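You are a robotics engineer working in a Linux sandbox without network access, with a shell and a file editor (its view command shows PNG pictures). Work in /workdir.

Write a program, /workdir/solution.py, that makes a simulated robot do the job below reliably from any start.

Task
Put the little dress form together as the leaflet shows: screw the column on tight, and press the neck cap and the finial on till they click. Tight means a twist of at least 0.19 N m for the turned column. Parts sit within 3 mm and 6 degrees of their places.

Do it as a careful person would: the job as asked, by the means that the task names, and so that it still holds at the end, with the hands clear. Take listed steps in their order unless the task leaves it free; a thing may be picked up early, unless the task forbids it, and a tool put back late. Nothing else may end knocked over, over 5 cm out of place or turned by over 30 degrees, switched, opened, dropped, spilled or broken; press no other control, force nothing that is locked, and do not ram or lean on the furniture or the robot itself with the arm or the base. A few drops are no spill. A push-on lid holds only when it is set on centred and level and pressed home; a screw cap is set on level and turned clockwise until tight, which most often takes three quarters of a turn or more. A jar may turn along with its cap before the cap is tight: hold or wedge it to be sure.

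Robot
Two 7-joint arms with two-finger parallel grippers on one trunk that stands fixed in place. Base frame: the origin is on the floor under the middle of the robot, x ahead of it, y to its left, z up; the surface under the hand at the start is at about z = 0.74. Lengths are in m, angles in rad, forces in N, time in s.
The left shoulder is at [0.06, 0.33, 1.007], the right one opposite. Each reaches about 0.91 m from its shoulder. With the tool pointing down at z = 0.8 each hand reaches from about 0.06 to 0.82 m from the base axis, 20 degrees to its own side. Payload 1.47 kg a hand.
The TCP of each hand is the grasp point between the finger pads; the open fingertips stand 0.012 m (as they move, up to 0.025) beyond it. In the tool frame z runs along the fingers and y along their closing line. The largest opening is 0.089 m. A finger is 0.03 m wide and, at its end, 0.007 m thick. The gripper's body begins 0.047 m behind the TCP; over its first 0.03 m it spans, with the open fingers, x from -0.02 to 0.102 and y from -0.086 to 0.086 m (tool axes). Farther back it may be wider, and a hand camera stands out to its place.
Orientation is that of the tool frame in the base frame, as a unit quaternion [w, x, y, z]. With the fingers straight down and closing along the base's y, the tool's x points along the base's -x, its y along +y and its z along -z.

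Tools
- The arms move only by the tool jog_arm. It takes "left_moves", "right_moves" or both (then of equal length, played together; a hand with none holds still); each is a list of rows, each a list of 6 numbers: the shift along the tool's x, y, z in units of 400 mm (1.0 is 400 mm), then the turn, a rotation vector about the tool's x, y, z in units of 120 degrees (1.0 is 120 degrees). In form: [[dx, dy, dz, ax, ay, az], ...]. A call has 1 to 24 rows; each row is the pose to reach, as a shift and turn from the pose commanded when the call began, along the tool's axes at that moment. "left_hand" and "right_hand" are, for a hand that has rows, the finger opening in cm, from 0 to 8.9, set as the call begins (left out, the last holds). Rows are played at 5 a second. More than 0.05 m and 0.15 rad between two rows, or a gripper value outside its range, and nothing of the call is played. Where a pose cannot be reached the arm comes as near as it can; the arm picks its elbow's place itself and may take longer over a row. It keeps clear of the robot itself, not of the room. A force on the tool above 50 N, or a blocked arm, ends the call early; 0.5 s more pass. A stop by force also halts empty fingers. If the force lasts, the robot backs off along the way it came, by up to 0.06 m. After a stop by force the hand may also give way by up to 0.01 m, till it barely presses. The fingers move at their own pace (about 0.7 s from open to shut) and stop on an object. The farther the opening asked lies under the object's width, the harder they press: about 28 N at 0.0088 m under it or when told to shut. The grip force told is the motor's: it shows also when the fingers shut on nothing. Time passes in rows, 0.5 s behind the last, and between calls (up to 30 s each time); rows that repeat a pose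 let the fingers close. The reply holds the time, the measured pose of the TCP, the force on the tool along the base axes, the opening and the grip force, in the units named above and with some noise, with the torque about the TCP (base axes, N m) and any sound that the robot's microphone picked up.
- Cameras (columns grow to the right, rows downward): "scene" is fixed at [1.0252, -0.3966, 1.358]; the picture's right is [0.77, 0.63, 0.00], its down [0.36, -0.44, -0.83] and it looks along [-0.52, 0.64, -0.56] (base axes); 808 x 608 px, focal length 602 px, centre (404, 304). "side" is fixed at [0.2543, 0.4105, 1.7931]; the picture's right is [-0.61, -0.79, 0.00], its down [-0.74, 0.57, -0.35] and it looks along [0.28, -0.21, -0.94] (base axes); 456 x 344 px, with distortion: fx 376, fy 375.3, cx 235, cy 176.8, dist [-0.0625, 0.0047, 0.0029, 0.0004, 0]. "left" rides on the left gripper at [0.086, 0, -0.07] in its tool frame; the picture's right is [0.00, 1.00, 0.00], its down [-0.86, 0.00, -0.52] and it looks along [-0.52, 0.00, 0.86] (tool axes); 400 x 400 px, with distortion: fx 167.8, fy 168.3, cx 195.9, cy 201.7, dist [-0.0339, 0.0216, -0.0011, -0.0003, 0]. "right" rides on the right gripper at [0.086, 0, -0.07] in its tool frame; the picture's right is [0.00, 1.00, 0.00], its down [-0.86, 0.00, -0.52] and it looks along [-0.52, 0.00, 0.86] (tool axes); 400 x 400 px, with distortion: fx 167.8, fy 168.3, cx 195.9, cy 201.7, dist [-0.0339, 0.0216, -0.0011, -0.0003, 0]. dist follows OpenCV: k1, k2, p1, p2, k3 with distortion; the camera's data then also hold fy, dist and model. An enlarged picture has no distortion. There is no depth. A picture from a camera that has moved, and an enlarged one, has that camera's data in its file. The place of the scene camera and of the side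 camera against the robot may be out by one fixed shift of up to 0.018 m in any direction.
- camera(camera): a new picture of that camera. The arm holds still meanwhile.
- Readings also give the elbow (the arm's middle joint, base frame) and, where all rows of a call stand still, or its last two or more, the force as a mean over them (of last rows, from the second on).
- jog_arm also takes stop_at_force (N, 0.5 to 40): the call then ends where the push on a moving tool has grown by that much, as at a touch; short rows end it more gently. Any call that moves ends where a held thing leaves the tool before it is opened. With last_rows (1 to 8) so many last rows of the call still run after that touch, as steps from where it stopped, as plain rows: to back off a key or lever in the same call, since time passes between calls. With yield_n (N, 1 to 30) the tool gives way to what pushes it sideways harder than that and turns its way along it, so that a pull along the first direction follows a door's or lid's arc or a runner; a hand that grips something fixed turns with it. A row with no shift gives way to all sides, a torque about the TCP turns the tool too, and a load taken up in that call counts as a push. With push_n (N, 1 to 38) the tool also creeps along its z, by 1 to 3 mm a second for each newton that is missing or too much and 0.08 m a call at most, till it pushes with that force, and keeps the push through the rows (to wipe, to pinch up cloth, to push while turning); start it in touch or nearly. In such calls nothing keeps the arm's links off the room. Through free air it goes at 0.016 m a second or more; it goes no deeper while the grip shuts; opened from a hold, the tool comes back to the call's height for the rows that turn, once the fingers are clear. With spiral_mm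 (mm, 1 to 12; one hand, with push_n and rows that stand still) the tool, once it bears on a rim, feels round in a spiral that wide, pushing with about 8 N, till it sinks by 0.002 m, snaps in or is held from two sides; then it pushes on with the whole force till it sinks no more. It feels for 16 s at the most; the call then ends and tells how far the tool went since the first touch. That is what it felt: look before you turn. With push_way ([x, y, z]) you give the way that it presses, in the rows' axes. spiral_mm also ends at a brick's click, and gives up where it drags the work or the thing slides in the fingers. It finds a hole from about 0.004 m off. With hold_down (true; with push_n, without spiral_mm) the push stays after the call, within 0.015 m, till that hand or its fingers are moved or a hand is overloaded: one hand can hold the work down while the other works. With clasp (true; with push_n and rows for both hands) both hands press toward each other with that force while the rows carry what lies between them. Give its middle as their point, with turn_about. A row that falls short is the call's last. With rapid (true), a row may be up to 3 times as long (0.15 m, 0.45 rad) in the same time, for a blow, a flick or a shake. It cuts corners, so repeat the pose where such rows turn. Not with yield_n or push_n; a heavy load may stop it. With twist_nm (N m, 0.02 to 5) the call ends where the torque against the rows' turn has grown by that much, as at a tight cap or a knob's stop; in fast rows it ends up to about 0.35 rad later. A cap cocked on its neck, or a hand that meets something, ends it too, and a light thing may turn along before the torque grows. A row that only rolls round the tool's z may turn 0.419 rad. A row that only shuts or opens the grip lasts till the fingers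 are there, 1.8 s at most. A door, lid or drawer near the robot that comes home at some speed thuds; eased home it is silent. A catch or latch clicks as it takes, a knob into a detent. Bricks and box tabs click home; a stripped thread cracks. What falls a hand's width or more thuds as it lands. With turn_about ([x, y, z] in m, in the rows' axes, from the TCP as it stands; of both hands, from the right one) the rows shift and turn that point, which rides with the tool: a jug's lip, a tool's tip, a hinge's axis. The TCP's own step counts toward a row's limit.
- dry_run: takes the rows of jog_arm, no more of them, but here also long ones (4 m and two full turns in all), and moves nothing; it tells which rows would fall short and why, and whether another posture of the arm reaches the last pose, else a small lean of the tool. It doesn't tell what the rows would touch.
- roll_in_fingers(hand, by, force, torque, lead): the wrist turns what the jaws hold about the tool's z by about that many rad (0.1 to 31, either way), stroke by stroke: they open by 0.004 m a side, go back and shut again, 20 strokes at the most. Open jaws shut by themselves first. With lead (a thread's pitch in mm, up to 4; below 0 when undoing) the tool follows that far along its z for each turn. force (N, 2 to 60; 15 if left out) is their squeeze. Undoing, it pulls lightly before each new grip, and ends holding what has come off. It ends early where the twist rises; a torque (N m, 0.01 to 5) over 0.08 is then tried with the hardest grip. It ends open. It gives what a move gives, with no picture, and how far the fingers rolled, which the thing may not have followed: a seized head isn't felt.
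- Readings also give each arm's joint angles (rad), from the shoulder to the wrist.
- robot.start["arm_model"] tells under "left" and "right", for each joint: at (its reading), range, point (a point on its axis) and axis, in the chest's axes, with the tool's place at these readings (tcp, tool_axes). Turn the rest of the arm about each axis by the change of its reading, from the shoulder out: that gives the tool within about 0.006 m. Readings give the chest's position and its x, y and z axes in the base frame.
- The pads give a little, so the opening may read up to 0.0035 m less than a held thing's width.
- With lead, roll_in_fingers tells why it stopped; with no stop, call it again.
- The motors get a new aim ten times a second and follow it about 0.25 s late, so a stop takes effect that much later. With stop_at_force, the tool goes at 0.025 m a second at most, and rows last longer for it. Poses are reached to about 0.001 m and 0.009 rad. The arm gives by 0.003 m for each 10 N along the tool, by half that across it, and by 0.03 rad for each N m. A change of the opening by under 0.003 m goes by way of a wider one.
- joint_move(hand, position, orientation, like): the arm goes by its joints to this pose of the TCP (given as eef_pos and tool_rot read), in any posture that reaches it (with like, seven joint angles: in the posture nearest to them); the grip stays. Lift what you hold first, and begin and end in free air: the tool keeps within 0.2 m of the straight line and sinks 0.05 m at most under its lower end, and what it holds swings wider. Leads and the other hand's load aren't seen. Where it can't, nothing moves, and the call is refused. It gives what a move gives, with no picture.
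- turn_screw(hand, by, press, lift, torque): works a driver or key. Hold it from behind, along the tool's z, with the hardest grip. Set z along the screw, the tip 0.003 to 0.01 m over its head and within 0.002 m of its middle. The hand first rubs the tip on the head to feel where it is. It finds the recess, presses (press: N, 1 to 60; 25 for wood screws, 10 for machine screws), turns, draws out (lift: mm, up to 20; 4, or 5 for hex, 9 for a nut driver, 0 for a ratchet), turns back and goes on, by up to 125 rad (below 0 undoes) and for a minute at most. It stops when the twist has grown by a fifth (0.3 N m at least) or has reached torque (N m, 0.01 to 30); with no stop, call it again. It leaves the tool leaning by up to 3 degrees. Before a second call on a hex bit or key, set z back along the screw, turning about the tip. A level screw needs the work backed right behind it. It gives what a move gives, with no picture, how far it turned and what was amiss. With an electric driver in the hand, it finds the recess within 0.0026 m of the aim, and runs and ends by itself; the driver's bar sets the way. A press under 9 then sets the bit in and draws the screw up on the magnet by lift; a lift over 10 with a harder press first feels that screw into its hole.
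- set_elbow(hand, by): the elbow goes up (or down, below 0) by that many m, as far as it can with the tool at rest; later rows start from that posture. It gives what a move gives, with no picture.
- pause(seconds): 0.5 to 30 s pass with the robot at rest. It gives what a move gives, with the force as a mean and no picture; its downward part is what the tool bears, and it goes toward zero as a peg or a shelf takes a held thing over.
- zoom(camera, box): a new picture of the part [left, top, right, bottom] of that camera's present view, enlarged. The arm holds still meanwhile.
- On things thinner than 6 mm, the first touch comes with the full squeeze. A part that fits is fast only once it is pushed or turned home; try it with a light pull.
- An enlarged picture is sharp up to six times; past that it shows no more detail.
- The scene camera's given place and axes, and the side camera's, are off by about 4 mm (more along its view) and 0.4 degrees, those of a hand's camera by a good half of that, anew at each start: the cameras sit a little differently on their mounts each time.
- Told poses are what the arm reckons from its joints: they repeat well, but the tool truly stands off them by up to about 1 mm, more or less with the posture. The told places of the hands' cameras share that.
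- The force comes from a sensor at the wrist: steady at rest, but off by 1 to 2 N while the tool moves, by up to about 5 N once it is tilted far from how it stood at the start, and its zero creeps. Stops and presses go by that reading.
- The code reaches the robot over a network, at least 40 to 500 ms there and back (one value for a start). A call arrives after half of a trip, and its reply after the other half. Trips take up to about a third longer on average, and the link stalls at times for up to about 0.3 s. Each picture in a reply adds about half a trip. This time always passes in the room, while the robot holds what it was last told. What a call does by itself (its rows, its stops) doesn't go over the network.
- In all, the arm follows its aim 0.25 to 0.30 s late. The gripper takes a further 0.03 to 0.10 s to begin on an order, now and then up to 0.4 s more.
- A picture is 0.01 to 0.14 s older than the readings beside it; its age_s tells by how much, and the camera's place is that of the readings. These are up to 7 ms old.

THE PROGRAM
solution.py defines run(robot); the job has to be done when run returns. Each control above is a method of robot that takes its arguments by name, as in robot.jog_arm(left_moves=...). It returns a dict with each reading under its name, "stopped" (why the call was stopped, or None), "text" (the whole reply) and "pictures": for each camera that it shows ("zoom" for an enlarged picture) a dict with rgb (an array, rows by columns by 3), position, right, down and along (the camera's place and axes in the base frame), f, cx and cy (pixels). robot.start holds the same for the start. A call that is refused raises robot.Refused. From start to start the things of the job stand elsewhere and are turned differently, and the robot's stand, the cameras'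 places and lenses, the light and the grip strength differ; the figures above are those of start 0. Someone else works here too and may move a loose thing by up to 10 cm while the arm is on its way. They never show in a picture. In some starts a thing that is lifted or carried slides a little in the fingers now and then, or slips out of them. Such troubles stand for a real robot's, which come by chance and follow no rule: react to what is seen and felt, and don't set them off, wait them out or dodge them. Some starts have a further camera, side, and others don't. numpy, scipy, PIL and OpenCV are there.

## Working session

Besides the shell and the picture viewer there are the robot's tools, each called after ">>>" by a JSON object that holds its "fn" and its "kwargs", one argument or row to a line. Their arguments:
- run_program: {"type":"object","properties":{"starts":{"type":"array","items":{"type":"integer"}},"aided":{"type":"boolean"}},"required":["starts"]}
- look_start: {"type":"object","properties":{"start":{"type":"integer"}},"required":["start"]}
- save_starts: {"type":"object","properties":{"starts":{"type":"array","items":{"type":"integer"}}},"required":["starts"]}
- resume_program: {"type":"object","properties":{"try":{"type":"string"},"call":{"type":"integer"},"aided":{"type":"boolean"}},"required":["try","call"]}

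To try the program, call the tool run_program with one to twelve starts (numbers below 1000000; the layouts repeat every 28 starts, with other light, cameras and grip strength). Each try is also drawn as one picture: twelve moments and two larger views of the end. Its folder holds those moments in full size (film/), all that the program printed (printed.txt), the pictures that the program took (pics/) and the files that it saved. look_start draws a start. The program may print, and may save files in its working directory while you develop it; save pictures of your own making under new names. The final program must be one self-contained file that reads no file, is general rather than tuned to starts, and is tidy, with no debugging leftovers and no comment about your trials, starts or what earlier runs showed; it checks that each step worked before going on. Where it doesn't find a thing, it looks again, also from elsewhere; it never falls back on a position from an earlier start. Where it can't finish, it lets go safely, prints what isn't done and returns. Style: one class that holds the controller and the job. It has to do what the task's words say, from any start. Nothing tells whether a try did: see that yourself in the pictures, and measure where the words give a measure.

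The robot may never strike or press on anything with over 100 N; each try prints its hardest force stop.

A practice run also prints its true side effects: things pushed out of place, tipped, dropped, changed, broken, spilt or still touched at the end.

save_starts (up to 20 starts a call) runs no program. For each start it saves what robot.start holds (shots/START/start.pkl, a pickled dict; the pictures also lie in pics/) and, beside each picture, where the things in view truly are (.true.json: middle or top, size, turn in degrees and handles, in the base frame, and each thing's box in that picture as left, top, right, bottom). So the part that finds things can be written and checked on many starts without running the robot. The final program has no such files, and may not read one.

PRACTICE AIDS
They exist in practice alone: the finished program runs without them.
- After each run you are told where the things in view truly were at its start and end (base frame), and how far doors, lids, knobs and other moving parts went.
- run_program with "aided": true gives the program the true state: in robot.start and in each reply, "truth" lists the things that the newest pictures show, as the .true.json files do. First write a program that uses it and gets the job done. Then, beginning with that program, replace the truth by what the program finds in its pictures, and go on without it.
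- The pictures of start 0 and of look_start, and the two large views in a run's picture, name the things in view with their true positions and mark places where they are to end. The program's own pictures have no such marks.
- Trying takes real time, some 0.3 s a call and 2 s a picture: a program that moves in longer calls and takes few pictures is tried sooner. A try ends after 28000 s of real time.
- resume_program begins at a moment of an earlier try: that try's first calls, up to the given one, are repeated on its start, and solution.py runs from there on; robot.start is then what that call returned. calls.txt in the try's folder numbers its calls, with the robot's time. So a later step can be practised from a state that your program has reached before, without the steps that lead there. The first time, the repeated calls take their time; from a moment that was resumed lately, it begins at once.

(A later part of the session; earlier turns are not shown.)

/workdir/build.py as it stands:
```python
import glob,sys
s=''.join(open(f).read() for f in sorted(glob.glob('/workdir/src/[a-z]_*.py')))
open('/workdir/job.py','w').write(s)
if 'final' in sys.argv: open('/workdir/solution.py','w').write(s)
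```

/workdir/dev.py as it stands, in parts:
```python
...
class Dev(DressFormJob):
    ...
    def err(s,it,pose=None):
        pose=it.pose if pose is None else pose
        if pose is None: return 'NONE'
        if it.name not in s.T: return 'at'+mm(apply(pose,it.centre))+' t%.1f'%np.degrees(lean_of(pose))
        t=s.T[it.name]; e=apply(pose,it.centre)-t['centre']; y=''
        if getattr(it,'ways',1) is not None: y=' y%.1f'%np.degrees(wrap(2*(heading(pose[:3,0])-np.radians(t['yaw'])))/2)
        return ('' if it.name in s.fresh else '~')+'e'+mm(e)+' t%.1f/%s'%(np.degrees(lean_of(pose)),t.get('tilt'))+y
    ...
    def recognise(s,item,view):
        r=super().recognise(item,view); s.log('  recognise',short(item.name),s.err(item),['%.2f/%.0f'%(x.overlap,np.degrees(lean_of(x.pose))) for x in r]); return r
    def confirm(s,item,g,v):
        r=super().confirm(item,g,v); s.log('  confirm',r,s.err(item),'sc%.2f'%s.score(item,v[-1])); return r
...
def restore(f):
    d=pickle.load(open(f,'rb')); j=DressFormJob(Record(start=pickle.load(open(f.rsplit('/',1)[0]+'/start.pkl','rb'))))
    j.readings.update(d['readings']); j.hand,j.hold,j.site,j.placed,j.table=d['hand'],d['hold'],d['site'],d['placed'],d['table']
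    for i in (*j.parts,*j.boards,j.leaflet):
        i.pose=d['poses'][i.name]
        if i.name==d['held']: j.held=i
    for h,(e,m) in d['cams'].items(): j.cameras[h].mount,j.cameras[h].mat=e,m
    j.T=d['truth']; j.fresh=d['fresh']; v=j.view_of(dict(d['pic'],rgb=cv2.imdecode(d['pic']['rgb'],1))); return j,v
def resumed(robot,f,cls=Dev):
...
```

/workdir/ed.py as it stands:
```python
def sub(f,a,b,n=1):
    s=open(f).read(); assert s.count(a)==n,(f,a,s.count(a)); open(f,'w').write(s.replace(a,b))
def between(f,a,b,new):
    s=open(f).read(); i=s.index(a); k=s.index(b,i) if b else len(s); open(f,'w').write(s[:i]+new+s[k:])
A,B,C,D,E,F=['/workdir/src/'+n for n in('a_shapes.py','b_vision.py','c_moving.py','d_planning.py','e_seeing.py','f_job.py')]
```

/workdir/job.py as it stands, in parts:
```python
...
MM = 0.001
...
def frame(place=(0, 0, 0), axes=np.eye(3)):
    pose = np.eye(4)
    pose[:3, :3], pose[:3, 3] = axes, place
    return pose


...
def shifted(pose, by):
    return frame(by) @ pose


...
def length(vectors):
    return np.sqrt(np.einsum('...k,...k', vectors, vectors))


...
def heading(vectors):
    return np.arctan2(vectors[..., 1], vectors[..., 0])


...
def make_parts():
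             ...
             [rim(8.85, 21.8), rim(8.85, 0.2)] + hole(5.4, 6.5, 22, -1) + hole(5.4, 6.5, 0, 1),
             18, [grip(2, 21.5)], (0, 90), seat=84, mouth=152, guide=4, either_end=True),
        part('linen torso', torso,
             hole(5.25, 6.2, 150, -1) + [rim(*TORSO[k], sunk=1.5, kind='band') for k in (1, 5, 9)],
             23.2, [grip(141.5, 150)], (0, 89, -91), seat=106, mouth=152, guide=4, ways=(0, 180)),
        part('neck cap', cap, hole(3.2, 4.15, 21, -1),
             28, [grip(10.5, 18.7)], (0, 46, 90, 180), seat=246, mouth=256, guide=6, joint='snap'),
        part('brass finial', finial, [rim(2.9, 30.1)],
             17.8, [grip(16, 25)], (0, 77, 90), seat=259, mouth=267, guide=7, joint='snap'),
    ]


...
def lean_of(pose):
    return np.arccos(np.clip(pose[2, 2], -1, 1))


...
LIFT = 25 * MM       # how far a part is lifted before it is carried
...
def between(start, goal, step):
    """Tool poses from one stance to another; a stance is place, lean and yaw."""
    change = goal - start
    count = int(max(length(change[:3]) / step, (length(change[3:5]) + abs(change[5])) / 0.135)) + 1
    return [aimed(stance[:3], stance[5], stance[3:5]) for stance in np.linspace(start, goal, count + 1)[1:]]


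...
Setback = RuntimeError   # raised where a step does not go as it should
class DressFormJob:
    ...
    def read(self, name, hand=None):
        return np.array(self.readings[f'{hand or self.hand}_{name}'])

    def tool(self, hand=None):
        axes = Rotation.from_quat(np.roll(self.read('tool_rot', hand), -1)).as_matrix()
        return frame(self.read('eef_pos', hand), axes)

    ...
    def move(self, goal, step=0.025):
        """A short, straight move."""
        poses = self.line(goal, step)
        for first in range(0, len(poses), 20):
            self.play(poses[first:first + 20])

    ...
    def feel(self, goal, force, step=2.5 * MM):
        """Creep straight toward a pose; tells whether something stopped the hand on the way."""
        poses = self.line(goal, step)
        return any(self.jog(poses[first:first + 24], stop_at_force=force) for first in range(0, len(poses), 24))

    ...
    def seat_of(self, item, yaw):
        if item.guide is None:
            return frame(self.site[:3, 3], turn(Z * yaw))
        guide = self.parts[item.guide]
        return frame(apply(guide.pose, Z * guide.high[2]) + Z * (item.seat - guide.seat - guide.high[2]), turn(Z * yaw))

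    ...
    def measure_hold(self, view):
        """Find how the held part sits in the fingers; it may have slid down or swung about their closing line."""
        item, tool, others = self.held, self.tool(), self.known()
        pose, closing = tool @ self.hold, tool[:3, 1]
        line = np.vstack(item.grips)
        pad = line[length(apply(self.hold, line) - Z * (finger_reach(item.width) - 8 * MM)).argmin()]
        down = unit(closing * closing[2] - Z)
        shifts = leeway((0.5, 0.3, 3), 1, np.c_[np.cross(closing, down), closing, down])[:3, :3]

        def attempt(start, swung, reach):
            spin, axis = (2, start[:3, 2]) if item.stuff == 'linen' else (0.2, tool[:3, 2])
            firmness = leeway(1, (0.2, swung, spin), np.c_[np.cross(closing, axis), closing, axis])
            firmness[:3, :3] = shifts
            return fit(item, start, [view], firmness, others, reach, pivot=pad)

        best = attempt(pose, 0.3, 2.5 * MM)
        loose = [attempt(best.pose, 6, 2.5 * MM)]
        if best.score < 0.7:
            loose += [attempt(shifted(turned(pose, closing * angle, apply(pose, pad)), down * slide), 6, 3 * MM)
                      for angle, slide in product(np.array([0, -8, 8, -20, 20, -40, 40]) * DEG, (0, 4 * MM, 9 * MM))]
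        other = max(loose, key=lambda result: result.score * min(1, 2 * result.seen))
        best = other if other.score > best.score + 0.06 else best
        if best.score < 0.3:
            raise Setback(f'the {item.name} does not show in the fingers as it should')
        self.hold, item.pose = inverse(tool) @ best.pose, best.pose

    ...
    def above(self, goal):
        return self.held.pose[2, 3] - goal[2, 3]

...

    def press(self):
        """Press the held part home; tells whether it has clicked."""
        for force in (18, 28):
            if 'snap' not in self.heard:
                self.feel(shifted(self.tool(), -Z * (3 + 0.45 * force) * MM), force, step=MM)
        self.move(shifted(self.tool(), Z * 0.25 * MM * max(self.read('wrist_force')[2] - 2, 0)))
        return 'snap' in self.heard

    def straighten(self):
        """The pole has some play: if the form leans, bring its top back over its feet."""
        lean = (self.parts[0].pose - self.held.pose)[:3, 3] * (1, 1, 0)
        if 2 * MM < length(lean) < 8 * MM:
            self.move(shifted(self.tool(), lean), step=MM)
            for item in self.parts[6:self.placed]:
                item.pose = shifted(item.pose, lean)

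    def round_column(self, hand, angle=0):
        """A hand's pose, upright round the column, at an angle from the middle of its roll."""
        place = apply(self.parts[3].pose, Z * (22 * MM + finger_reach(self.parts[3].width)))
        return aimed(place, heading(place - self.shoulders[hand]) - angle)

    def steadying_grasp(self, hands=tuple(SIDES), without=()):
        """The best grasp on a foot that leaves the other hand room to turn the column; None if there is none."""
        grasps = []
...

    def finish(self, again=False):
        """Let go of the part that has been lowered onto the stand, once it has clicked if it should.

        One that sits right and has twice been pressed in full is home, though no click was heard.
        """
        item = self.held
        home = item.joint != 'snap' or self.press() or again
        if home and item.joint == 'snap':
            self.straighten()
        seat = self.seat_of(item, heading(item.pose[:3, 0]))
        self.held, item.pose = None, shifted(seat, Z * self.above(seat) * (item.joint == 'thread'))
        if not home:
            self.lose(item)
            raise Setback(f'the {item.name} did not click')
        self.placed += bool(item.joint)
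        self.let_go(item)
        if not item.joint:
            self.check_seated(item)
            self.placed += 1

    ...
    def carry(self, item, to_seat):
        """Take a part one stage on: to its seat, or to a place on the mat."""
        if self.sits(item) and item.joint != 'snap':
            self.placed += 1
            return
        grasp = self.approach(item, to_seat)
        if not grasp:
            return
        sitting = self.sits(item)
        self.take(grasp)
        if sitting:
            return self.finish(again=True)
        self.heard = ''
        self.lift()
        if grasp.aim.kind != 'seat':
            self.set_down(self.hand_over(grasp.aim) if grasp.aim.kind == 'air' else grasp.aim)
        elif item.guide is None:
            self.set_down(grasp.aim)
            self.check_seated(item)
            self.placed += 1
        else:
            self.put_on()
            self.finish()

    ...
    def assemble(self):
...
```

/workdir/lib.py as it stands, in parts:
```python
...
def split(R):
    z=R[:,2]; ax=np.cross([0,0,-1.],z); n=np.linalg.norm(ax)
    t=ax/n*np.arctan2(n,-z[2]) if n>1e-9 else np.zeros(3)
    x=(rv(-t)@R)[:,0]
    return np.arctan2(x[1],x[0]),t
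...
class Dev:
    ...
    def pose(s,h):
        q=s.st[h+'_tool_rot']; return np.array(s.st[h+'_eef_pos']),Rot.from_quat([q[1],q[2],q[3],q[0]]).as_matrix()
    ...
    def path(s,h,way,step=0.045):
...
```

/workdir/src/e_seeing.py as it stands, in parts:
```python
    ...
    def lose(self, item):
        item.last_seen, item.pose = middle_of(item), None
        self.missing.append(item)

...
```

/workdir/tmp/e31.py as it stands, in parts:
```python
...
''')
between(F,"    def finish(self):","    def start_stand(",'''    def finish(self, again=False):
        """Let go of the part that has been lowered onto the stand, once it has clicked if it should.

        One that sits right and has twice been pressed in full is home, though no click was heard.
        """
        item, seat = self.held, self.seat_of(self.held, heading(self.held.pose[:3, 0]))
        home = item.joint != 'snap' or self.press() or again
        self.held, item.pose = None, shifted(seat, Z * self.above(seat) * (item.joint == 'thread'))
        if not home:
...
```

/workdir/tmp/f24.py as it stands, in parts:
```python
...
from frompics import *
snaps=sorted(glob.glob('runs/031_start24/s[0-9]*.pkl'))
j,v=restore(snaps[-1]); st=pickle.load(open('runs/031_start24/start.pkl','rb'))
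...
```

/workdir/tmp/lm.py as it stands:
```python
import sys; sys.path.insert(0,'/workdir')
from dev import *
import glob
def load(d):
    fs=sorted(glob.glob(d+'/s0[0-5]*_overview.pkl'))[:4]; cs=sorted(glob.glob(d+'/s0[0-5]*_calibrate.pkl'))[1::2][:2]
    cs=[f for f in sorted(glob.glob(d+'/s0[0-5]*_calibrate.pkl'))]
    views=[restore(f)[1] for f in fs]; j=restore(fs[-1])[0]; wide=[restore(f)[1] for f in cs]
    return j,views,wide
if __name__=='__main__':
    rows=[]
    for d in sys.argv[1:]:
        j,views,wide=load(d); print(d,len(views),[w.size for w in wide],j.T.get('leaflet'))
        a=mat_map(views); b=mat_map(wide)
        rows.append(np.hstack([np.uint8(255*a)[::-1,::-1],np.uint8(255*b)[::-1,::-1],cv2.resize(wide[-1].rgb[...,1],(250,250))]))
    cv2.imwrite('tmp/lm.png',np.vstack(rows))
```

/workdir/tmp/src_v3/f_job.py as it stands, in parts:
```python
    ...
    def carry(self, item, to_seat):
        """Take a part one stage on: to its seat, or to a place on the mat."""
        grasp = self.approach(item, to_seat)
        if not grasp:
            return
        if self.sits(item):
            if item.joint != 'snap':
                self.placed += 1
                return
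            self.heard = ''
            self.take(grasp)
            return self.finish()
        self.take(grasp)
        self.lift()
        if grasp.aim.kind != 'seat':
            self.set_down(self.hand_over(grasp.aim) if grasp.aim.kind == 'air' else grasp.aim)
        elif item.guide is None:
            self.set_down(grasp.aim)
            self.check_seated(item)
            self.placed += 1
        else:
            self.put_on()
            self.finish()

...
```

```bash
cd /workdir && grep -l "did not click" runs/*/log.txt runs/*/printed.txt 2>/dev/null; grep -n "^LIFT\|^HOVER\|^STANDOFF\|^SLACK\|^TIGHT" src/a_shapes.py; sed -n 120,163p src/d_planning.py; sed -n 192,310p src/d_planning.py; sed -n 458,512p src/b_vision.py; cat drop.py
```

```text
runs/030_start24/printed.txt

    def grasp(self, item, aim, cants=(0,), hands=tuple(SIDES), things=None):
        """The best grasp by which a part can be taken to an aim, or with no aim be held where it is; or None.

        It keeps clear of the given things, or else of all that are known. Grasps are tried in the order of the least
        that they may cost, which rises as their neighbours turn out crowded.
        """
        tools, holds, costs, attitudes = grasps_on(item, cants)
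        _, firsts, kinds = np.unique(holds.reshape(-1, 16).round(4) + 0.0, axis=0,
                                     return_index=True, return_inverse=True)
        around, own, lift = cloud_of(things or self.known(item)), cloud_of([item]), Z * (LIFT if aim else 0)
        corners = np.vstack([make_hand(item.width + extra).points for extra in (0, SLACK)])
        corners = corners[ConvexHull(corners).vertices]
        best, kinds = Record(cost=np.inf), kinds.ravel()
        hands = sorted(hands, key=lambda hand: length(self.shoulders[hand] - item.pose[:3, 3]))
        for hand in hands if len(tools) else ():
            cost = costs + np.maximum(*(strain(frame(up) @ tools, self.shoulders[hand]) for up in (0 * lift, 2 * lift)))
            cost += 0.25 * (hand != self.hand)
            for _, tool in filter(lambda refusal: refusal[0] == hand, self.refusals):
                cost += 1.5 * (length(tools[:, :3, 3] - tool[:3, 3]) < 0.03) * (abs(tools - tool).max((1, 2)) < 0.45)
            onward = self.placing_strain(hand, holds[firsts], aim).min(1) if aim else np.zeros(len(firsts))
            ceiling, sure = np.zeros(len(tools)), np.full(len(firsts), not aim)
            usable = np.isfinite(cost + onward[kinds])
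            ceiling[usable] = self.headroom(hand, tools[usable], corners) if usable.any() else []
            for _ in range(1200):
                least = cost + onward[kinds] + crowding(ceiling)
                k = least.argmin()
                if least[k] + 0.12 >= best.cost:
                    break
                way = [backed(tools[k], by) for by in (0, STANDOFF / 2, STANDOFF)]
                room = self.room(hand, [tools[k], shifted(tools[k], lift)], item.width, around)
                room = min(room, self.room(hand, way, item.width + SLACK, around)) if room > 3 * MM else room
                alike = np.flatnonzero(attitudes == attitudes[k])
                ceiling[alike] = np.minimum(ceiling[alike], room + 2 * length(tools[alike, :3, 3] - tools[k, :3, 3]))
                room = min(room, 4 * distance_to(make_hand(item.width + SLACK), way, own)) if room > 3 * MM else room
                if not sure[kinds[k]] and cost[k] + onward[kinds[k]] + crowding(room) < best.cost:
                    onward[kinds[k]], sure[kinds[k]] = self.placing(hand, item, holds[k], aim)[0], True
                total, cost[k] = cost[k] + onward[kinds[k]] + crowding(room), np.inf
                if total < best.cost:
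                    best = Record(cost=total, item=item, aim=aim, hand=hand, tool=tools[k], hold=holds[k])
        return best if np.isfinite(best.cost) else None

    # ------------------------------------------------------------ where parts are to go

    def space(self, things, edges=True):
        """For each cell of the table, how far it is from these things and from the table's edges."""
        free = np.uint8(((CELLS[..., :2] > self.table[0]) & (CELLS[..., :2] < self.table[1])).all(-1) | (not edges))
        for item in things:
            cv2.fillConvexPoly(free, cv2.convexHull(np.int32(np.c_[cell_of(apply(item.pose, item.points))[::-1]])), 0)
        return cv2.distanceTransform(free, cv2.DIST_L2, 5) * CELL

    def trouble(self, item, places, sites):
        """How awkward it is to bring a part from places to a stand at sites, and how much nearer it is than is good."""
        height = TABLE + item.mouth + item.high[2] + 0.29 - self.shoulders['left'][2]
        limit, fetches, brings = 0.076 + np.sqrt(REACH ** 2 - height ** 2), [], []
        for shoulder in self.shoulders.values():
            to_part, to_site = (places - shoulder)[..., :2], (sites - shoulder)[..., :2]
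            behind = ramp(length(to_part) - length(to_site), -0.1, 0)
            in_line = ramp(abs(np.sin(heading(to_part) - heading(to_site))) * length(to_site), 0.15, 0.11)
            fetches.append(1.5 * ramp(length(to_part), 0.64, 0.8) + 9 * ramp(length(to_part), 0.82, 0.88) +
                           4 * behind * in_line * (item.joint == 'snap'))
            brings.append(np.maximum(length(to_site) - limit + 0.03, 0) ** 2 / 0.05 ** 2)
        direct = np.minimum(*(fetch + bring for fetch, bring in zip(fetches, brings)))
        in_two_stages = np.minimum(*fetches) + np.minimum(*brings) + 2.5
        keep = 0.135 if item.stuff == 'linen' else 0.1 if item.joint == 'snap' else 0.06
        return np.minimum(direct, in_two_stages), keep - length((places - sites)[..., :2])

    def lane_widths(self, sites, ways):
        """For each site, the most room that a hand has beside it as it reaches for a foot pointing these ways."""
        posts = [posed(post, board.pose) for board in self.boards for post in board.pieces[1:]]
        things = [item for item in (*self.parts[4:], *posts, self.leaflet) if item.pose is not None]
        space = self.space(things, edges=False)
        outward = np.stack([np.cos(ways), np.sin(ways), 0 * ways], -1)
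        widths = np.min([space[cell_of(sites[:, None] + outward * out)] for out in (0.12, 0.16, 0.2, 0.24)], axis=0)
        wrists = sites[:, None] + outward * 0.27
        usable = [(length(wrists - self.shoulders[hand]) < 0.62) & (outward[..., 1] * side > 0.3)
                  for hand, side in SIDES.items()]
        return (widths * np.any(usable, axis=0)).max(1)

    def choose_site(self):
        """Where the stand is best built, and which parts are in the way there."""
        foot, spots = self.parts[0], CELLS[::2, ::2].reshape(-1, 3)
        spots = spots[(spots[:, 0] > self.table[0, 0]) & (spots[:, 0] < 0.75) & (abs(spots[:, 1]) < 0.3)]
        sites = np.array([(*spot, yaw) for spot, yaw in product(spots, np.arange(12) * 15 * DEG)] +
                         [(*foot.pose[:2, 3], TABLE, heading(foot.pose[:3, 0]))])
        ways = sites[:, 3:] + np.arange(4) * np.pi / 2
        arms = np.stack([np.cos(ways), np.sin(ways), 0 * ways], -1)[:, :, None] * np.linspace(0.01, 0.07, 6)[:, None]
        under = cell_of(sites[:, None, :3] + arms.reshape(len(sites), -1, 3))
        fixed = [item for item in (*self.boards, self.leaflet, *self.cluttered) if item.pose is not None]
        clear = self.space(fixed)[under].min(1) - 9 * MM
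        cost, blocked = 50 * (clear < 7 * MM) + ramp(clear, 25 * MM, 7 * MM), []
        cost[-1] += 50 * (lean_of(foot.pose) > 1.5 * DEG) - 1.5
        cost += self.trouble(foot, middle_of(foot), sites[:, :3])[0]
        cost += 4 * sum(ramp(length((sites[:, :3] - shoulder)[:, :2]), 0.74, 0.82)
                        for shoulder in self.shoulders.values())
        cost += 2 * ramp(self.lane_widths(sites[:, :3], ways), 70 * MM, 40 * MM)
        cost += 1.5 * ramp(sites[:, 0] - self.table[0, 0], 0.16, 0.08)
        loose = [item for item in self.parts[1:] if item.pose is not None]
        for item in loose:
            trouble, too_near = self.trouble(item, middle_of(item), sites[:, :3])
            too_near = np.maximum(too_near, 22 * MM - self.space([item])[under].min(1))
            cost += trouble + ramp(too_near, -25 * MM, 0) + (too_near > 0) * (2.5 if item.joint == 'snap' else 1.5)
            blocked.append(too_near > 0)
        doubted = np.zeros(len(sites), bool)
        for _ in range(12):
            best = cost.argmin()
            self.site = frame(sites[best, :3], turn(Z * sites[best, 3]))
            in_the_way = [item for item, near in zip(loose, blocked) if near[best]]
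            if doubted[best] or self.can_steady(in_the_way):
                break
            off = sites - sites[best]
            alike = (length(off[:, :2]) < 0.04) & (abs(wrap(4 * off[:, 3])) < 80 * DEG)
            cost, doubted = cost + 2 * (alike & ~doubted), doubted | alike
        return in_the_way

    def can_steady(self, without):
        """Whether a hand could hold a foot at the site while the other turns the column, were these parts gone."""
        poses = [item.pose for item in self.parts]
        for item in self.parts[:4]:
            item.pose = spun(shifted(self.site, Z * item.seat), np.pi / 2 * (item is self.parts[1]))
        grasp = self.steadying_grasp(without=without)
        for item, pose in zip(self.parts, poses):
            item.pose = pose
        return bool(grasp)

    def aim_aside(self, item, attitudes=None):
        """Free places on the mat, upright or in these attitudes, from which a part can well be taken to the stand.

        A part that lies is best picked up with its top toward the robot.
        """
        stand = [posed(foot, spun(self.site, foot.ways[0])) for foot in self.parts[:2] if foot is not item]
        others = self.known(item)
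        own = item.radius if attitudes else length(item.points[:, :2]).max()
        clear = self.space(others + self.reserved + self.cluttered + stand) - own
        trouble, too_near = self.trouble(item, CELLS, self.site[:3, 3])
        tall = self.space([other for other in others if apply(other.pose, other.points)[:, 2].max() > TABLE + 0.08])
        cost = trouble + 9 * ramp(clear, 20 * MM, 8 * MM) + 2 * ramp(clear, 60 * MM, 15 * MM)
        cost += 2 * length(CELLS - middle_of(item))
        cost += 2 * ramp(too_near, -40 * MM, 0) + 9 * (too_near > 0) + 1.5 * ramp(tall, 0.12, 0.05)
        reaches = [ramp(length((CELLS - shoulder)[..., :2]), 0.62, 0.8) for shoulder in self.shoulders.values()]
        cost += 0.6 * sum(reaches) + 99 * (clear < 8 * MM)
        poses, costs = [], []
        for reach in reaches * 3:
            cell = np.unravel_index((cost + 12 * reach ** 2).argmin(), cost.shape)
            for yaw, axes in product(np.arange(12) * 30 * DEG, attitudes or [np.eye(3)]):
                pose = self.settled(item, turn(Z * yaw) @ axes, CELLS[cell])
                poses.append(shifted(pose, Z * 5 * MM * bool(attitudes)))
                costs.append(cost[cell] + pose[0, 2])
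            cost[length(CELLS - CELLS[cell]) < 0.08] = np.inf
        return self.aim('mat', item, poses, LIFT, costs)

    def aim_in_air(self, foot, hand):
        """Poses, half way through a quarter turn about its length, in which this hand can hold a foot out."""
        points, poses, costs = cloud_of(self.known(foot)), [], []
        rolls = (135, -135) if lean_of(foot.pose) > 135 * DEG else (45, -45)
        for x, y, yaw, roll in product((0.48, 0.55, 0.62), (-0.1, 0, 0.1), (0, 20, -20, 180, 160, 200), rolls):
            axes = turn(Z * yaw * DEG) @ turn(X * roll * DEG)
            if axes @ foot.pose[2, :3] @ unit(Z + Y * SIDES[hand]) > 0.85:
                height = points[length(points[:, :2] - (x, y)) < 0.2, 2].max(initial=TABLE) + 0.06
                poses.append(frame((x, y, height), axes))
                near_edge = ramp(x - self.table[0, 0], 0.12, 0.05)
                costs.append(8 * (height - TABLE) + 3 * abs(y) + 4 * abs(x - 0.5) + 2 * near_edge)
        return self.aim('air', foot, poses, 0, costs) if poses else None
SIDEWAYS = frame(13 * MM * Z, turn(X * np.pi / 2))
SIDE_GRIPS = [grip(-8, 8, out) for out in (-32, 32)]


def holds_on(item, pitch, sideways):
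    """Tool poses in a grip's frame, closing along its y at this pitch, and what each costs for its small grip."""
    if (pitch, sideways) not in item.holds:
        grips, cloud = (SIDE_GRIPS, apply(inverse(SIDEWAYS), item.cloud)) if sideways else (item.grips, item.cloud)
        axes, tip, tools, costs = turn(Y * pitch) @ np.diag([-1, 1, -1]), finger_reach(item.width), [], []
        for line, aside, depth in product(grips, (0, -5, 5, -10, 10), (-4, -1, 1, 2.5, 4, 6, 8, 11, 15, 20)):
            middle = line.mean(0)
            tool = frame(middle - axes @ (aside * MM, 0, tip - depth * MM), axes)
            x, _, z = ((line - tool[:3, 3]) @ axes).T
            inside = np.minimum(14.8 * MM - abs(x), tip - 1.1 * MM - z)
            pad = ramp(inside, 0, 1.5 * MM).mean() * length(line[-1] - line[0])
            if pad > 3 * MM and distance_to(make_hand(item.width + 5 * MM), [tool], cloud) > 1.2 * MM:
                lever = abs(middle[0]) / 0.1 + 0.3 * (middle[0] * axes[0, 0] > 0)
                tools.append(tool)
                costs.append(8 * MM / pad + abs(aside) / 25 + abs(depth) / 80 + lever)
        item.holds[pitch, sideways] = np.reshape(tools, (-1, 4, 4)), np.array(costs)
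    return item.holds[pitch, sideways]


def is_foot(item):
    return item.name.endswith('foot')


def grasps_on(item, cants):
    """All grasps from above: tool pose, hold, cost, and a number for the tool's attitude.

    Cant is a tilt across the pads that the part gives way to.
    """
    poses = [item.pose, item.pose @ turned(frame(), X * np.pi, item.centre)][:1 + item.either_end]
    spins = (0, np.pi) if is_foot(item) else heading(item.pose[2]) + np.arange(24) * 15 * DEG
    found = [(np.empty((0, 4, 4)), np.empty((0, 4, 4)), [], [])]
    for pose, spin, sideways in product(poses, spins, range(1 + is_foot(item))):
        base = spun(pose @ SIDEWAYS if sideways else pose, spin)
        own = frame() if item.ways is None else inverse(pose) @ base
        for pitch, cant in product(np.arange(-180, 180, 7.5) * DEG, cants):
            if base[2, :3] @ (np.sin(pitch) * np.cos(cant), -np.sin(cant), np.cos(pitch) * np.cos(cant)) > 0.48:
                holds, costs = holds_on(item, pitch, sideways)
                axis = base[:3, :3] @ (np.cos(pitch), 0, -np.sin(pitch))
                tools = turned(base, axis * cant, apply(pose, item.grips[0].mean(0) * Z)) @ holds
                costs = costs + 3 * abs(cant) + 2 * tools[:, 2, 1] ** 2
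                found.append((tools, inverse(own @ holds), costs, np.full(len(costs), len(found))))
    return map(np.concatenate, zip(*found))


def tipped(item, lean):
    """The attitudes in which a held round part leans so far between the pads; any other stays as it lies."""
    return [turn(Y * way * lean) for way in (-1, 1)] if item.ways is None else [item.pose[:3, :3]]


def cheapest(grasps):
    return min(filter(None, grasps), key=lambda grasp: grasp.cost, default=None)
from dev import *
import dev,os,re
class Drop(Dev):
    def __init__(s,robot):
        super().__init__(robot)
        seed=int(robot.start['pictures']['scene']['rgb'].sum())%100000; r=np.random.default_rng(seed+SALT)
        s.drops={int(k):int(r.integers(1,8)) for k in r.choice(9,COUNT,replace=False,p=np.array(P)/sum(P))}; s.log('drops',s.drops,os.getcwd())
    def send(s,steps,width=None,**o):
        k=next((k for k,p in enumerate(s.parts) if p is s.held),None)
        if k in s.drops and width is None and length(np.array(steps)[-1,:3])>0.004:
            s.drops[k]-=1
            if s.drops[k]==0:
                del s.drops[k]; n=len(steps)//3
                if n: s.call('jog_arm',**{s.hand+'_moves':(np.array(steps[:n])/np.repeat((0.4,120*DEG),3)).tolist()},**o)
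                s.log('DROP',s.held.name,'at',(s.tool()@s.hold)[:3,3].round(3))
                s.call('jog_arm',**{s.hand+'_moves':[[0]*6]*2,s.hand+'_hand':s.opening()*100+0.5})
                super().send([np.zeros(6)],0); return super().send(np.array(steps)[n:]-(steps[n-1] if n else 0),width,**o)
        return super().send(steps,width,**o)
SALT,COUNT,P=1,2,[2,1,1,4,2,2,0.5,2,0.5]
def run(robot): dev.run(robot,Drop)
```

```bash
cd /workdir && export OMP_NUM_THREADS=1 OPENBLAS_NUM_THREADS=1 && cat > tmp/e51.py <<'EOF'
import sys; sys.path.insert(0,'/workdir')
from ed import *
sub(A,"(0, 77, 90), seat=259","(0, 77, 90, 133), seat=259")
between(F,"    def press(self):","    def round_column(",'''    def press(self):
        """Press the held part home, and ease off; one that does not click is lifted off again."""
        item = self.held
        for force in (18, 28):
            if 'snap' not in self.heard:
                self.feel(shifted(self.tool(), -Z * (3 + 0.45 * force) * MM), force, step=MM)
        if 'snap' not in self.heard:
            self.move(shifted(self.tool(), Z * (item.mouth - item.seat + LIFT)), step=0.01)
            raise Setback(f'the {item.name} did not click')
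        self.held = None
        with suppress(Setback):
            self.move(shifted(self.tool(), Z * 0.25 * MM * max(self.read('wrist_force')[2] - 2, 0)))
            self.straighten(item)

    def straighten(self, top):
        """The pole has some play: if the form leans, bring the part at its top back over its feet."""
        lean = (self.parts[0].pose - top.pose)[:3, 3] * (1, 1, 0)
        if 2 * MM < length(lean) < 8 * MM:
            self.move(shifted(self.tool(), lean), step=MM)
            for item in self.parts[6:self.placed]:
                item.pose = shifted(item.pose, lean)

''')
between(F,"    def finish(self, again=False):","        self.placed += bool(item.joint)",'''    def finish(self):
        """Let go of the part that has been lowered onto the stand, once it has clicked if it should."""
        item = self.held
        if item.joint == 'snap':
            self.press()
        seat = self.seat_of(item, heading(item.pose[:3, 0]))
        item.pose = shifted(seat, Z * self.above(seat)) if item.joint == 'thread' else seat
''')
sub(F,"return self.finish(again=True)","return self.finish()")
sub(E,"        if best.score < 0.3:\n            raise Setback(f'the {item.name} does not show","        if best.score < (0.5 if item.stuff == 'brass' else 0.3):\n            raise Setback(f'the {item.name} does not show")
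EOF
python tmp/e51.py && python build.py && grep -n "LIFT\b.*=" job.py | head -3; cat tmp/redo.py; cat tmp/rests.py; nproc
```

```text
678:LIFT = 25 * MM       # how far a part is lifted before it is carried
1966:            self.move(shifted(self.tool(), Z * (item.mouth - item.seat + LIFT)), step=0.01)
import sys; sys.path.insert(0,'/workdir'); sys.path.insert(0,'/workdir/tmp')
from lm import *
import job as J
fp=J.find_patch; sc=[]
def spy(*a,**k): r=fp(*a,**k); sc.append(round(r.score,2)); return r
J.find_patch=spy
for d in sys.argv[1:]:
    try: j,views,wide=load(d)
    except Exception as e: print(d,e); continue
    T={}
    for f in sorted(glob.glob(d+'/s0[0-5]*.pkl')):
        if 'overview' in f or 'calib' in f: T.update(pickle.load(open(f,'rb'))['truth'])
    j.T=T; j.fresh=set(T); sc.clear()
    for i in (*j.parts,*j.boards,j.leaflet): i.pose=None
    j.find_fixtures(views,wide); j.detect(views,[i for i in j.parts if i.stuff!='steel'])
    print(d[5:],'edge%.2f'%j.table[0,0],len(views),sc,'leaf',j.leaflet.pose[:2,3].round(3),round(np.degrees(heading(j.leaflet.pose[:3,0]))),j.err(j.leaflet) if 'leaflet' in T else '',
      [short(i.name)+' '+j.err(i) for i in (*j.parts,*j.boards) if i.pose is None or (i.name in T and length((middle_of(i)-T[i.name]['centre'])[:2])>0.008)],flush=True)
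from plan0 import *
n=3
j=DressFormJob(Record(start=pickle.load(open(f'/workdir/shots/{n}/start.pkl','rb')))); T=layout(n); j.resting=lambda h:True
j.table=np.array([[0.41,-0.65],[1.1,0.56]]); j.site=frame((0.56,0,TABLE))
for k in map(int,sys.argv[1:]):
    it=j.parts[k]
    for p in j.parts: p.pose=None
    j.placed=0
    for p in j.parts[:k]: p.pose=j.seat_of(p,np.pi/2*(p is j.parts[1])); j.placed+=1
    for rest in it.rests:
        if rest==0: continue
        out=[]; t0=time.time()
        for spot,yaw in product(((0.5,0.25),(0.76,-0.2)),(0,90,180,270)):
            it.pose=j.settled(it,turn(Z*(yaw+20)*DEG)@turn(X*rest),np.array([*spot,TABLE]))
            g=j.plan(it,True); out.append('NONE' if g is None else '%s%s%.0f'%(g.hand[0],g.aim.kind,g.cost))
        print(it.name,round(np.degrees(rest)),out,'%.0fs'%(time.time()-t0),flush=True)
1
```

```bash
cd /workdir && export OMP_NUM_THREADS=1 OPENBLAS_NUM_THREADS=1 && (cd tmp && timeout 250 python rests.py 8); cat > tmp/fin1.py <<'EOF'
import sys,glob; sys.path.insert(0,'/workdir')
from dev import *
for d in sorted(glob.glob('runs/02[0-9]_start*'))+['runs/031_start24']:
    fs=[]
    for f in sorted(glob.glob(d+'/s*_approach.pkl'),key=lambda f:int(f.split('/s')[-1].split('_')[0])):
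        if pickle.load(open(f,'rb'))['placed']==8: fs.append(f)
    if len(fs)<2: continue
    try:
        j,v=restore(fs[-2]); j2,v2=restore(fs[-1]); it=j.parts[8]
        g=j.recognise(it,v); e=j.err(it); ok=j.confirm(it,g,[v,v2]) if g else None
        print(d[5:],[round(np.degrees(lean_of(x.pose))) for x in g],e,ok,j.err(it),flush=True)
    except Exception as e: print(d,repr(e))
EOF
timeout 300 python tmp/fin1.py
```

```text
brass finial 77 ['lseat5', 'lseat5', 'lseat4', 'lseat4', 'rseat8', 'rmat2', 'rseat6', 'rseat5'] 8s
brass finial 90 ['lmat6', 'lseat7', 'lseat6', 'lseat5', 'rseat7', 'rmat2', 'rmat7', 'rseat6'] 7s
brass finial 133 ['lmat2', 'lmat2', 'lmat2', 'lmat2', 'rmat4', 'rmat4', 'rmat3', 'rmat3'] 9s
021_start11 [77, 0, 0] e[0.1 -0.2 0.1] t77.0/78 True e[0.1 -0.2 0.3] t77.0/78
021_start3 [77, 90, 0] e[0.9 -0.8 -0.4] t84.8/90 True e[0.5 -0.6 -0.3] t87.9/90
022_start0 [0, 0] e[-0.5 0.7 -0.1] t0.0/0 True e[-0.4 0.9 -0.6] t0.0/0
022_start10 [0, 0] e[-0.6 0.3 -0.0] t0.0/0 True e[-0.6 0.2 -0.1] t0.0/0
024_start1 [0, 0] e[-0.4 0.3 -0.3] t0.0/0 True e[-0.3 0.4 -0.4] t0.0/0
024_start10 [8, 0] e[0.0 -0.0 0.3] t2.4/0 True e[-0.5 -0.2 0.3] t0.4/0
024_start34 [0, 0] e[0.3 0.6 0.1] t0.0/0 True e[0.3 0.5 0.1] t0.0/0
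024_start4 [90, 77, 0] e[-0.3 -0.1 -0.7] t90.0/85 False e[-0.4 -0.1 0.0] t83.4/85
024_start8 [0, 0] e[-0.5 0.3 0.1] t0.0/0 True e[-0.5 0.5 0.4] t0.0/0
025_start13 [0, 0] e[0.3 -1.7 0.2] t0.0/0 True e[0.3 -1.3 -0.5] t0.0/0
025_start38 [0, 0] e[0.6 0.8 0.3] t0.0/0 True e[0.5 1.0 1.1] t0.0/0
025_start6 [0, 0] e[-0.6 0.7 -0.0] t0.0/0 True e[-0.5 0.6 -0.2] t0.1/0
025_start7 [0, 0] e[0.3 0.7 0.4] t0.0/0 True e[0.5 0.4 -0.1] t0.1/0
026_start38 [0, 0] e[0.8 0.9 0.3] t0.0/0 True e[0.8 0.9 1.4] t0.0/0
026_start5 [0, 0] e[0.2 -0.4 0.2] t0.0/0 True e[0.2 -0.5 0.4] t0.0/0
029_start14 [0, 0] e[-0.7 0.3 0.3] t0.0/0 True e[-0.7 0.5 -0.3] t0.0/0
029_start17 [0, 0] e[-0.4 0.2 0.1] t0.0/0 True e[-0.4 0.2 0.0] t0.0/0
029_start18 [0, 0] e[-0.2 -0.1 0.2] t0.0/0 True e[-0.2 -0.0 -0.1] t0.1/0
029_start19 [0, 0] e[-0.1 0.1 -0.1] t0.0/0 True e[-0.3 -0.0 -0.2] t0.0/0
031_start24 [0, 0] e[-0.6 0.3 0.2] t0.0/0 True e[-0.5 0.1 0.2] t0.0/0
```

```bash
cd /workdir && sed -n '/^def resumed/,$p' dev.py; cat > solution.py <<'EOF'
import sys; sys.path.insert(0,'/workdir')
from dev import *
def run(robot):
    j=resumed(robot,'/workdir/runs/031_start24/s412_approach.pkl')
    j.tight=True; j.hand='right'
    j.parts[8].pose=frame((0.654,-0.109,0.74)); j.lose(j.parts[8])
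    j.assemble(); print(j.placed,j.notes)
EOF
```

```text
def resumed(robot,f,cls=Dev):
    d=pickle.load(open(f,'rb')); now=robot.start; robot.start=pickle.load(open(f.rsplit('/',1)[0]+'/start.pkl','rb')); j=cls(robot); J.print=j.log
    j.readings.update(d['readings']); j.readings.update(now); j.hand,j.hold,j.site,j.placed,j.table=d['hand'],d['hold'],d['site'],d['placed'],d['table']
    for i in (*j.parts,*j.boards,j.leaflet):
        i.pose=d['poses'][i.name]
        if i.name==d['held']: j.held=i
    for h,(e,m) in d['cams'].items(): j.cameras[h].mount,j.cameras[h].mat=e,m
    j.tight=d.get('tight',j.placed>4); j.T=d['truth']; j.n=int(f.rsplit('/',1)[1][1:4]); return j
```

>>> {"fn": "resume_program", "kwargs": {
  "try": "030_start24",
  "call": 442,
  "aided": true
}}

```text
start 24: the program ran to its end; ended at 912 s after 66 calls; force stops 0; side effects: none; picture: runs/033_start24/film.png
truly, at the start (base frame, m): studded foot middle [0.566, 0.05, 0.761], turned 0.0 degrees; cross foot middle [0.479, 0.256, 0.758], turned 160.0 degrees; brass rosette middle [0.7, 0.193, 0.744], turned -73.0 degrees; steel pole middle [0.612, 0.258, 0.794], turned -107.0 degrees; brass sleeve middle [0.677, 0.046, 0.751], turned 157.0 degrees; linen torso middle [0.565, -0.395, 0.815], turned -118.0 degrees; turned column middle [0.519, 0.129, 0.774], turned -47.0 degrees; neck cap middle [0.453, -0.137, 0.75], turned -149.0 degrees; brass finial middle [0.598, -0.143, 0.755], turned 91.0 degrees; stand parts board middle [0.534, 0.213, 0.755], turned -107.0 degrees; torso board middle [0.57, -0.255, 0.75], turned -90.0 degrees
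truly, at the end (base frame, m): studded foot middle [0.522, -0.004, 0.761], turned 14.0 degrees; cross foot middle [0.522, -0.004, 0.751], turned 105.0 degrees; brass rosette middle [0.521, -0.005, 0.767], turned -62.0 degrees; brass sleeve middle [0.522, -0.005, 0.835], turned 148.0 degrees; linen torso middle [0.523, -0.005, 0.921], turned 14.0 degrees; turned column middle [0.522, -0.004, 0.798], turned -77.0 degrees; neck cap middle [0.522, -0.004, 0.996], turned -145.0 degrees; brass finial middle [0.522, -0.004, 1.014], turned 36.0 degrees
9 ['the brass finial slipped out of the fingers']
```

```bash
cd /workdir && cut -c1-190 runs/033_start24/log.txt
```

```text
412 t792 search brass finial
415 t798   found e[-3.2 0.7 2.4] t10.0/133
415 t798 plan brafin right seat c1.2 tilt3 roll-24 tip [-1.0 0.0 12.6] cpu1
418 t803   recognise brafin e[-1.0 0.2 -0.4] t133.0/133 ['0.95/133', '0.82/0']
418 t803 plan brafin right mat c3.2 tilt6 roll-12 tip [-0.1 0.0 26.9] cpu1
421 t808   confirm True e[-0.9 0.1 -0.7] t133.0/133 sc0.91
429 t820   hold w17.6 f23 d [-0.1 0.1 -0.4] r0.0 e[-0.5 -0.7 0.5] t133.0/132 sc0.90
431 t827   joints right [-0.11  0.62  0.35  1.72  0.01  1.12 -1.18] [ 0.17  0.59  0.03  1.71  0.21  1.14 -1.31] like [ 0.19  0.59 -0.  ] elbow [ 0.27 -0.34  1.22] [ 0.26 -0.29  1.22] miss [0
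432 t831   ! jog_arm right {} stopped in row 14 (right hand): the held thing left the tool; the commanded pose is now the measured one F [-0.3 -0.3 -0.3]
432 t831 Setback: the brass finial slipped out of the fingers.
432 t831 SETBACK the brass finial slipped out of the fingers ['play', 'jog', 'send', 'mind_load']
436 t838 search brass finial
437 t839   joints right [-0.09  0.48  0.38  1.87  0.3   1.31 -2.48] [ 0.23  0.45  0.01  1.85  0.44  1.36 -2.59] like [0.24 0.45 0.  ] elbow [ 0.24 -0.33  1.25] [ 0.23 -0.29  1.25] miss [-0.2
440 t848   joints right [ 0.16 -0.68  0.28  2.65  0.21  1.17 -0.32] [ 0.47 -0.65  0.01  2.66  0.03  1.14 -0.15] like [ 0.48 -0.65 -0.  ] elbow [-0.08 -0.34  1.27] [-0.06 -0.39  1.27] miss [0
442 t849   found e[-1.6 1.1 0.2] t77.0/78
442 t849 plan brafin right seat c4.3 tilt55 roll35 tip [-7.7 0.0 13.0] cpu0
445 t854   recognise brafin e[-1.6 0.1 -0.1] t77.0/78 ['0.90/77', '0.86/77', '0.75/0', '0.83/133']
445 t854 plan brafin right seat c4.3 tilt55 roll36 tip [-7.7 0.0 13.0] cpu0
446 t858   wrist jog_arm right [-0.04  0.6  -0.7 ] [ 1.84  0.7  -2.69] z0.82
447 t860   joints right [ 1.01 -0.09 -1.05  2.79  1.84  0.7  -2.69] [ 0.05 -0.05 -0.09  2.79  1.85  0.77 -2.66] like [-0.04 -0.05 -0.  ] elbow [ 0.1  -0.36  1.3 ] [ 0.1  -0.33  1.3 ] miss [0
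449 t862   confirm True e[-0.8 0.1 0.9] t77.0/78 sc0.79
459 t876   hold w17.6 f23 d [-0.6 0.0 0.5] r0.0 e[0.0 -0.3 0.3] t77.0/78 sc0.92
461 t880   wrist jog_arm right [ 1.76  0.7  -2.42] [ 1.47  0.7  -2.02] z0.95
464 t889   joints right [-0.56  0.16  1.35  1.74 -0.14  1.23  1.33] [0.58 0.04 0.12 1.74 0.03 1.22 1.21] like [0.7  0.04 0.  ] elbow [ 0.14 -0.32  1.3 ] [ 0.11 -0.29  1.3 ] miss [-0.1 0.4 -0
466 t891   guide neccap True d [0.4 0.6 0.1] e[-0.3 0.1 0.7] t0.0/0 sc0.91
469 t895   hold w17.6 f23 d [0.0 -0.0 -0.0] r0.0 e[-0.1 0.8 0.6] t0.3/1 sc0.86
469 t895   guide neccap True d [0.0 0.1 0.6] e[-0.2 0.2 1.3] t0.0/0 sc0.86
473 t902   ! jog_arm right {'stop_at_force': 4} heard: snap F [-0.1  0.2  0.2]
473 t902   feel 4 True above-0.2 off [0.1 0.4] F [-0.1  0.2  0.2]
478 t912 The dress form is together.
```

```bash
cd /workdir && python build.py final && cp solution.py tmp/final_v9.py && cp -r src tmp/src_v9 && python -m pyflakes solution.py 2>&1 | head; awk 'length>120' solution.py | wc -l
```

```text
python3.13: No module named pyflakes
0
```

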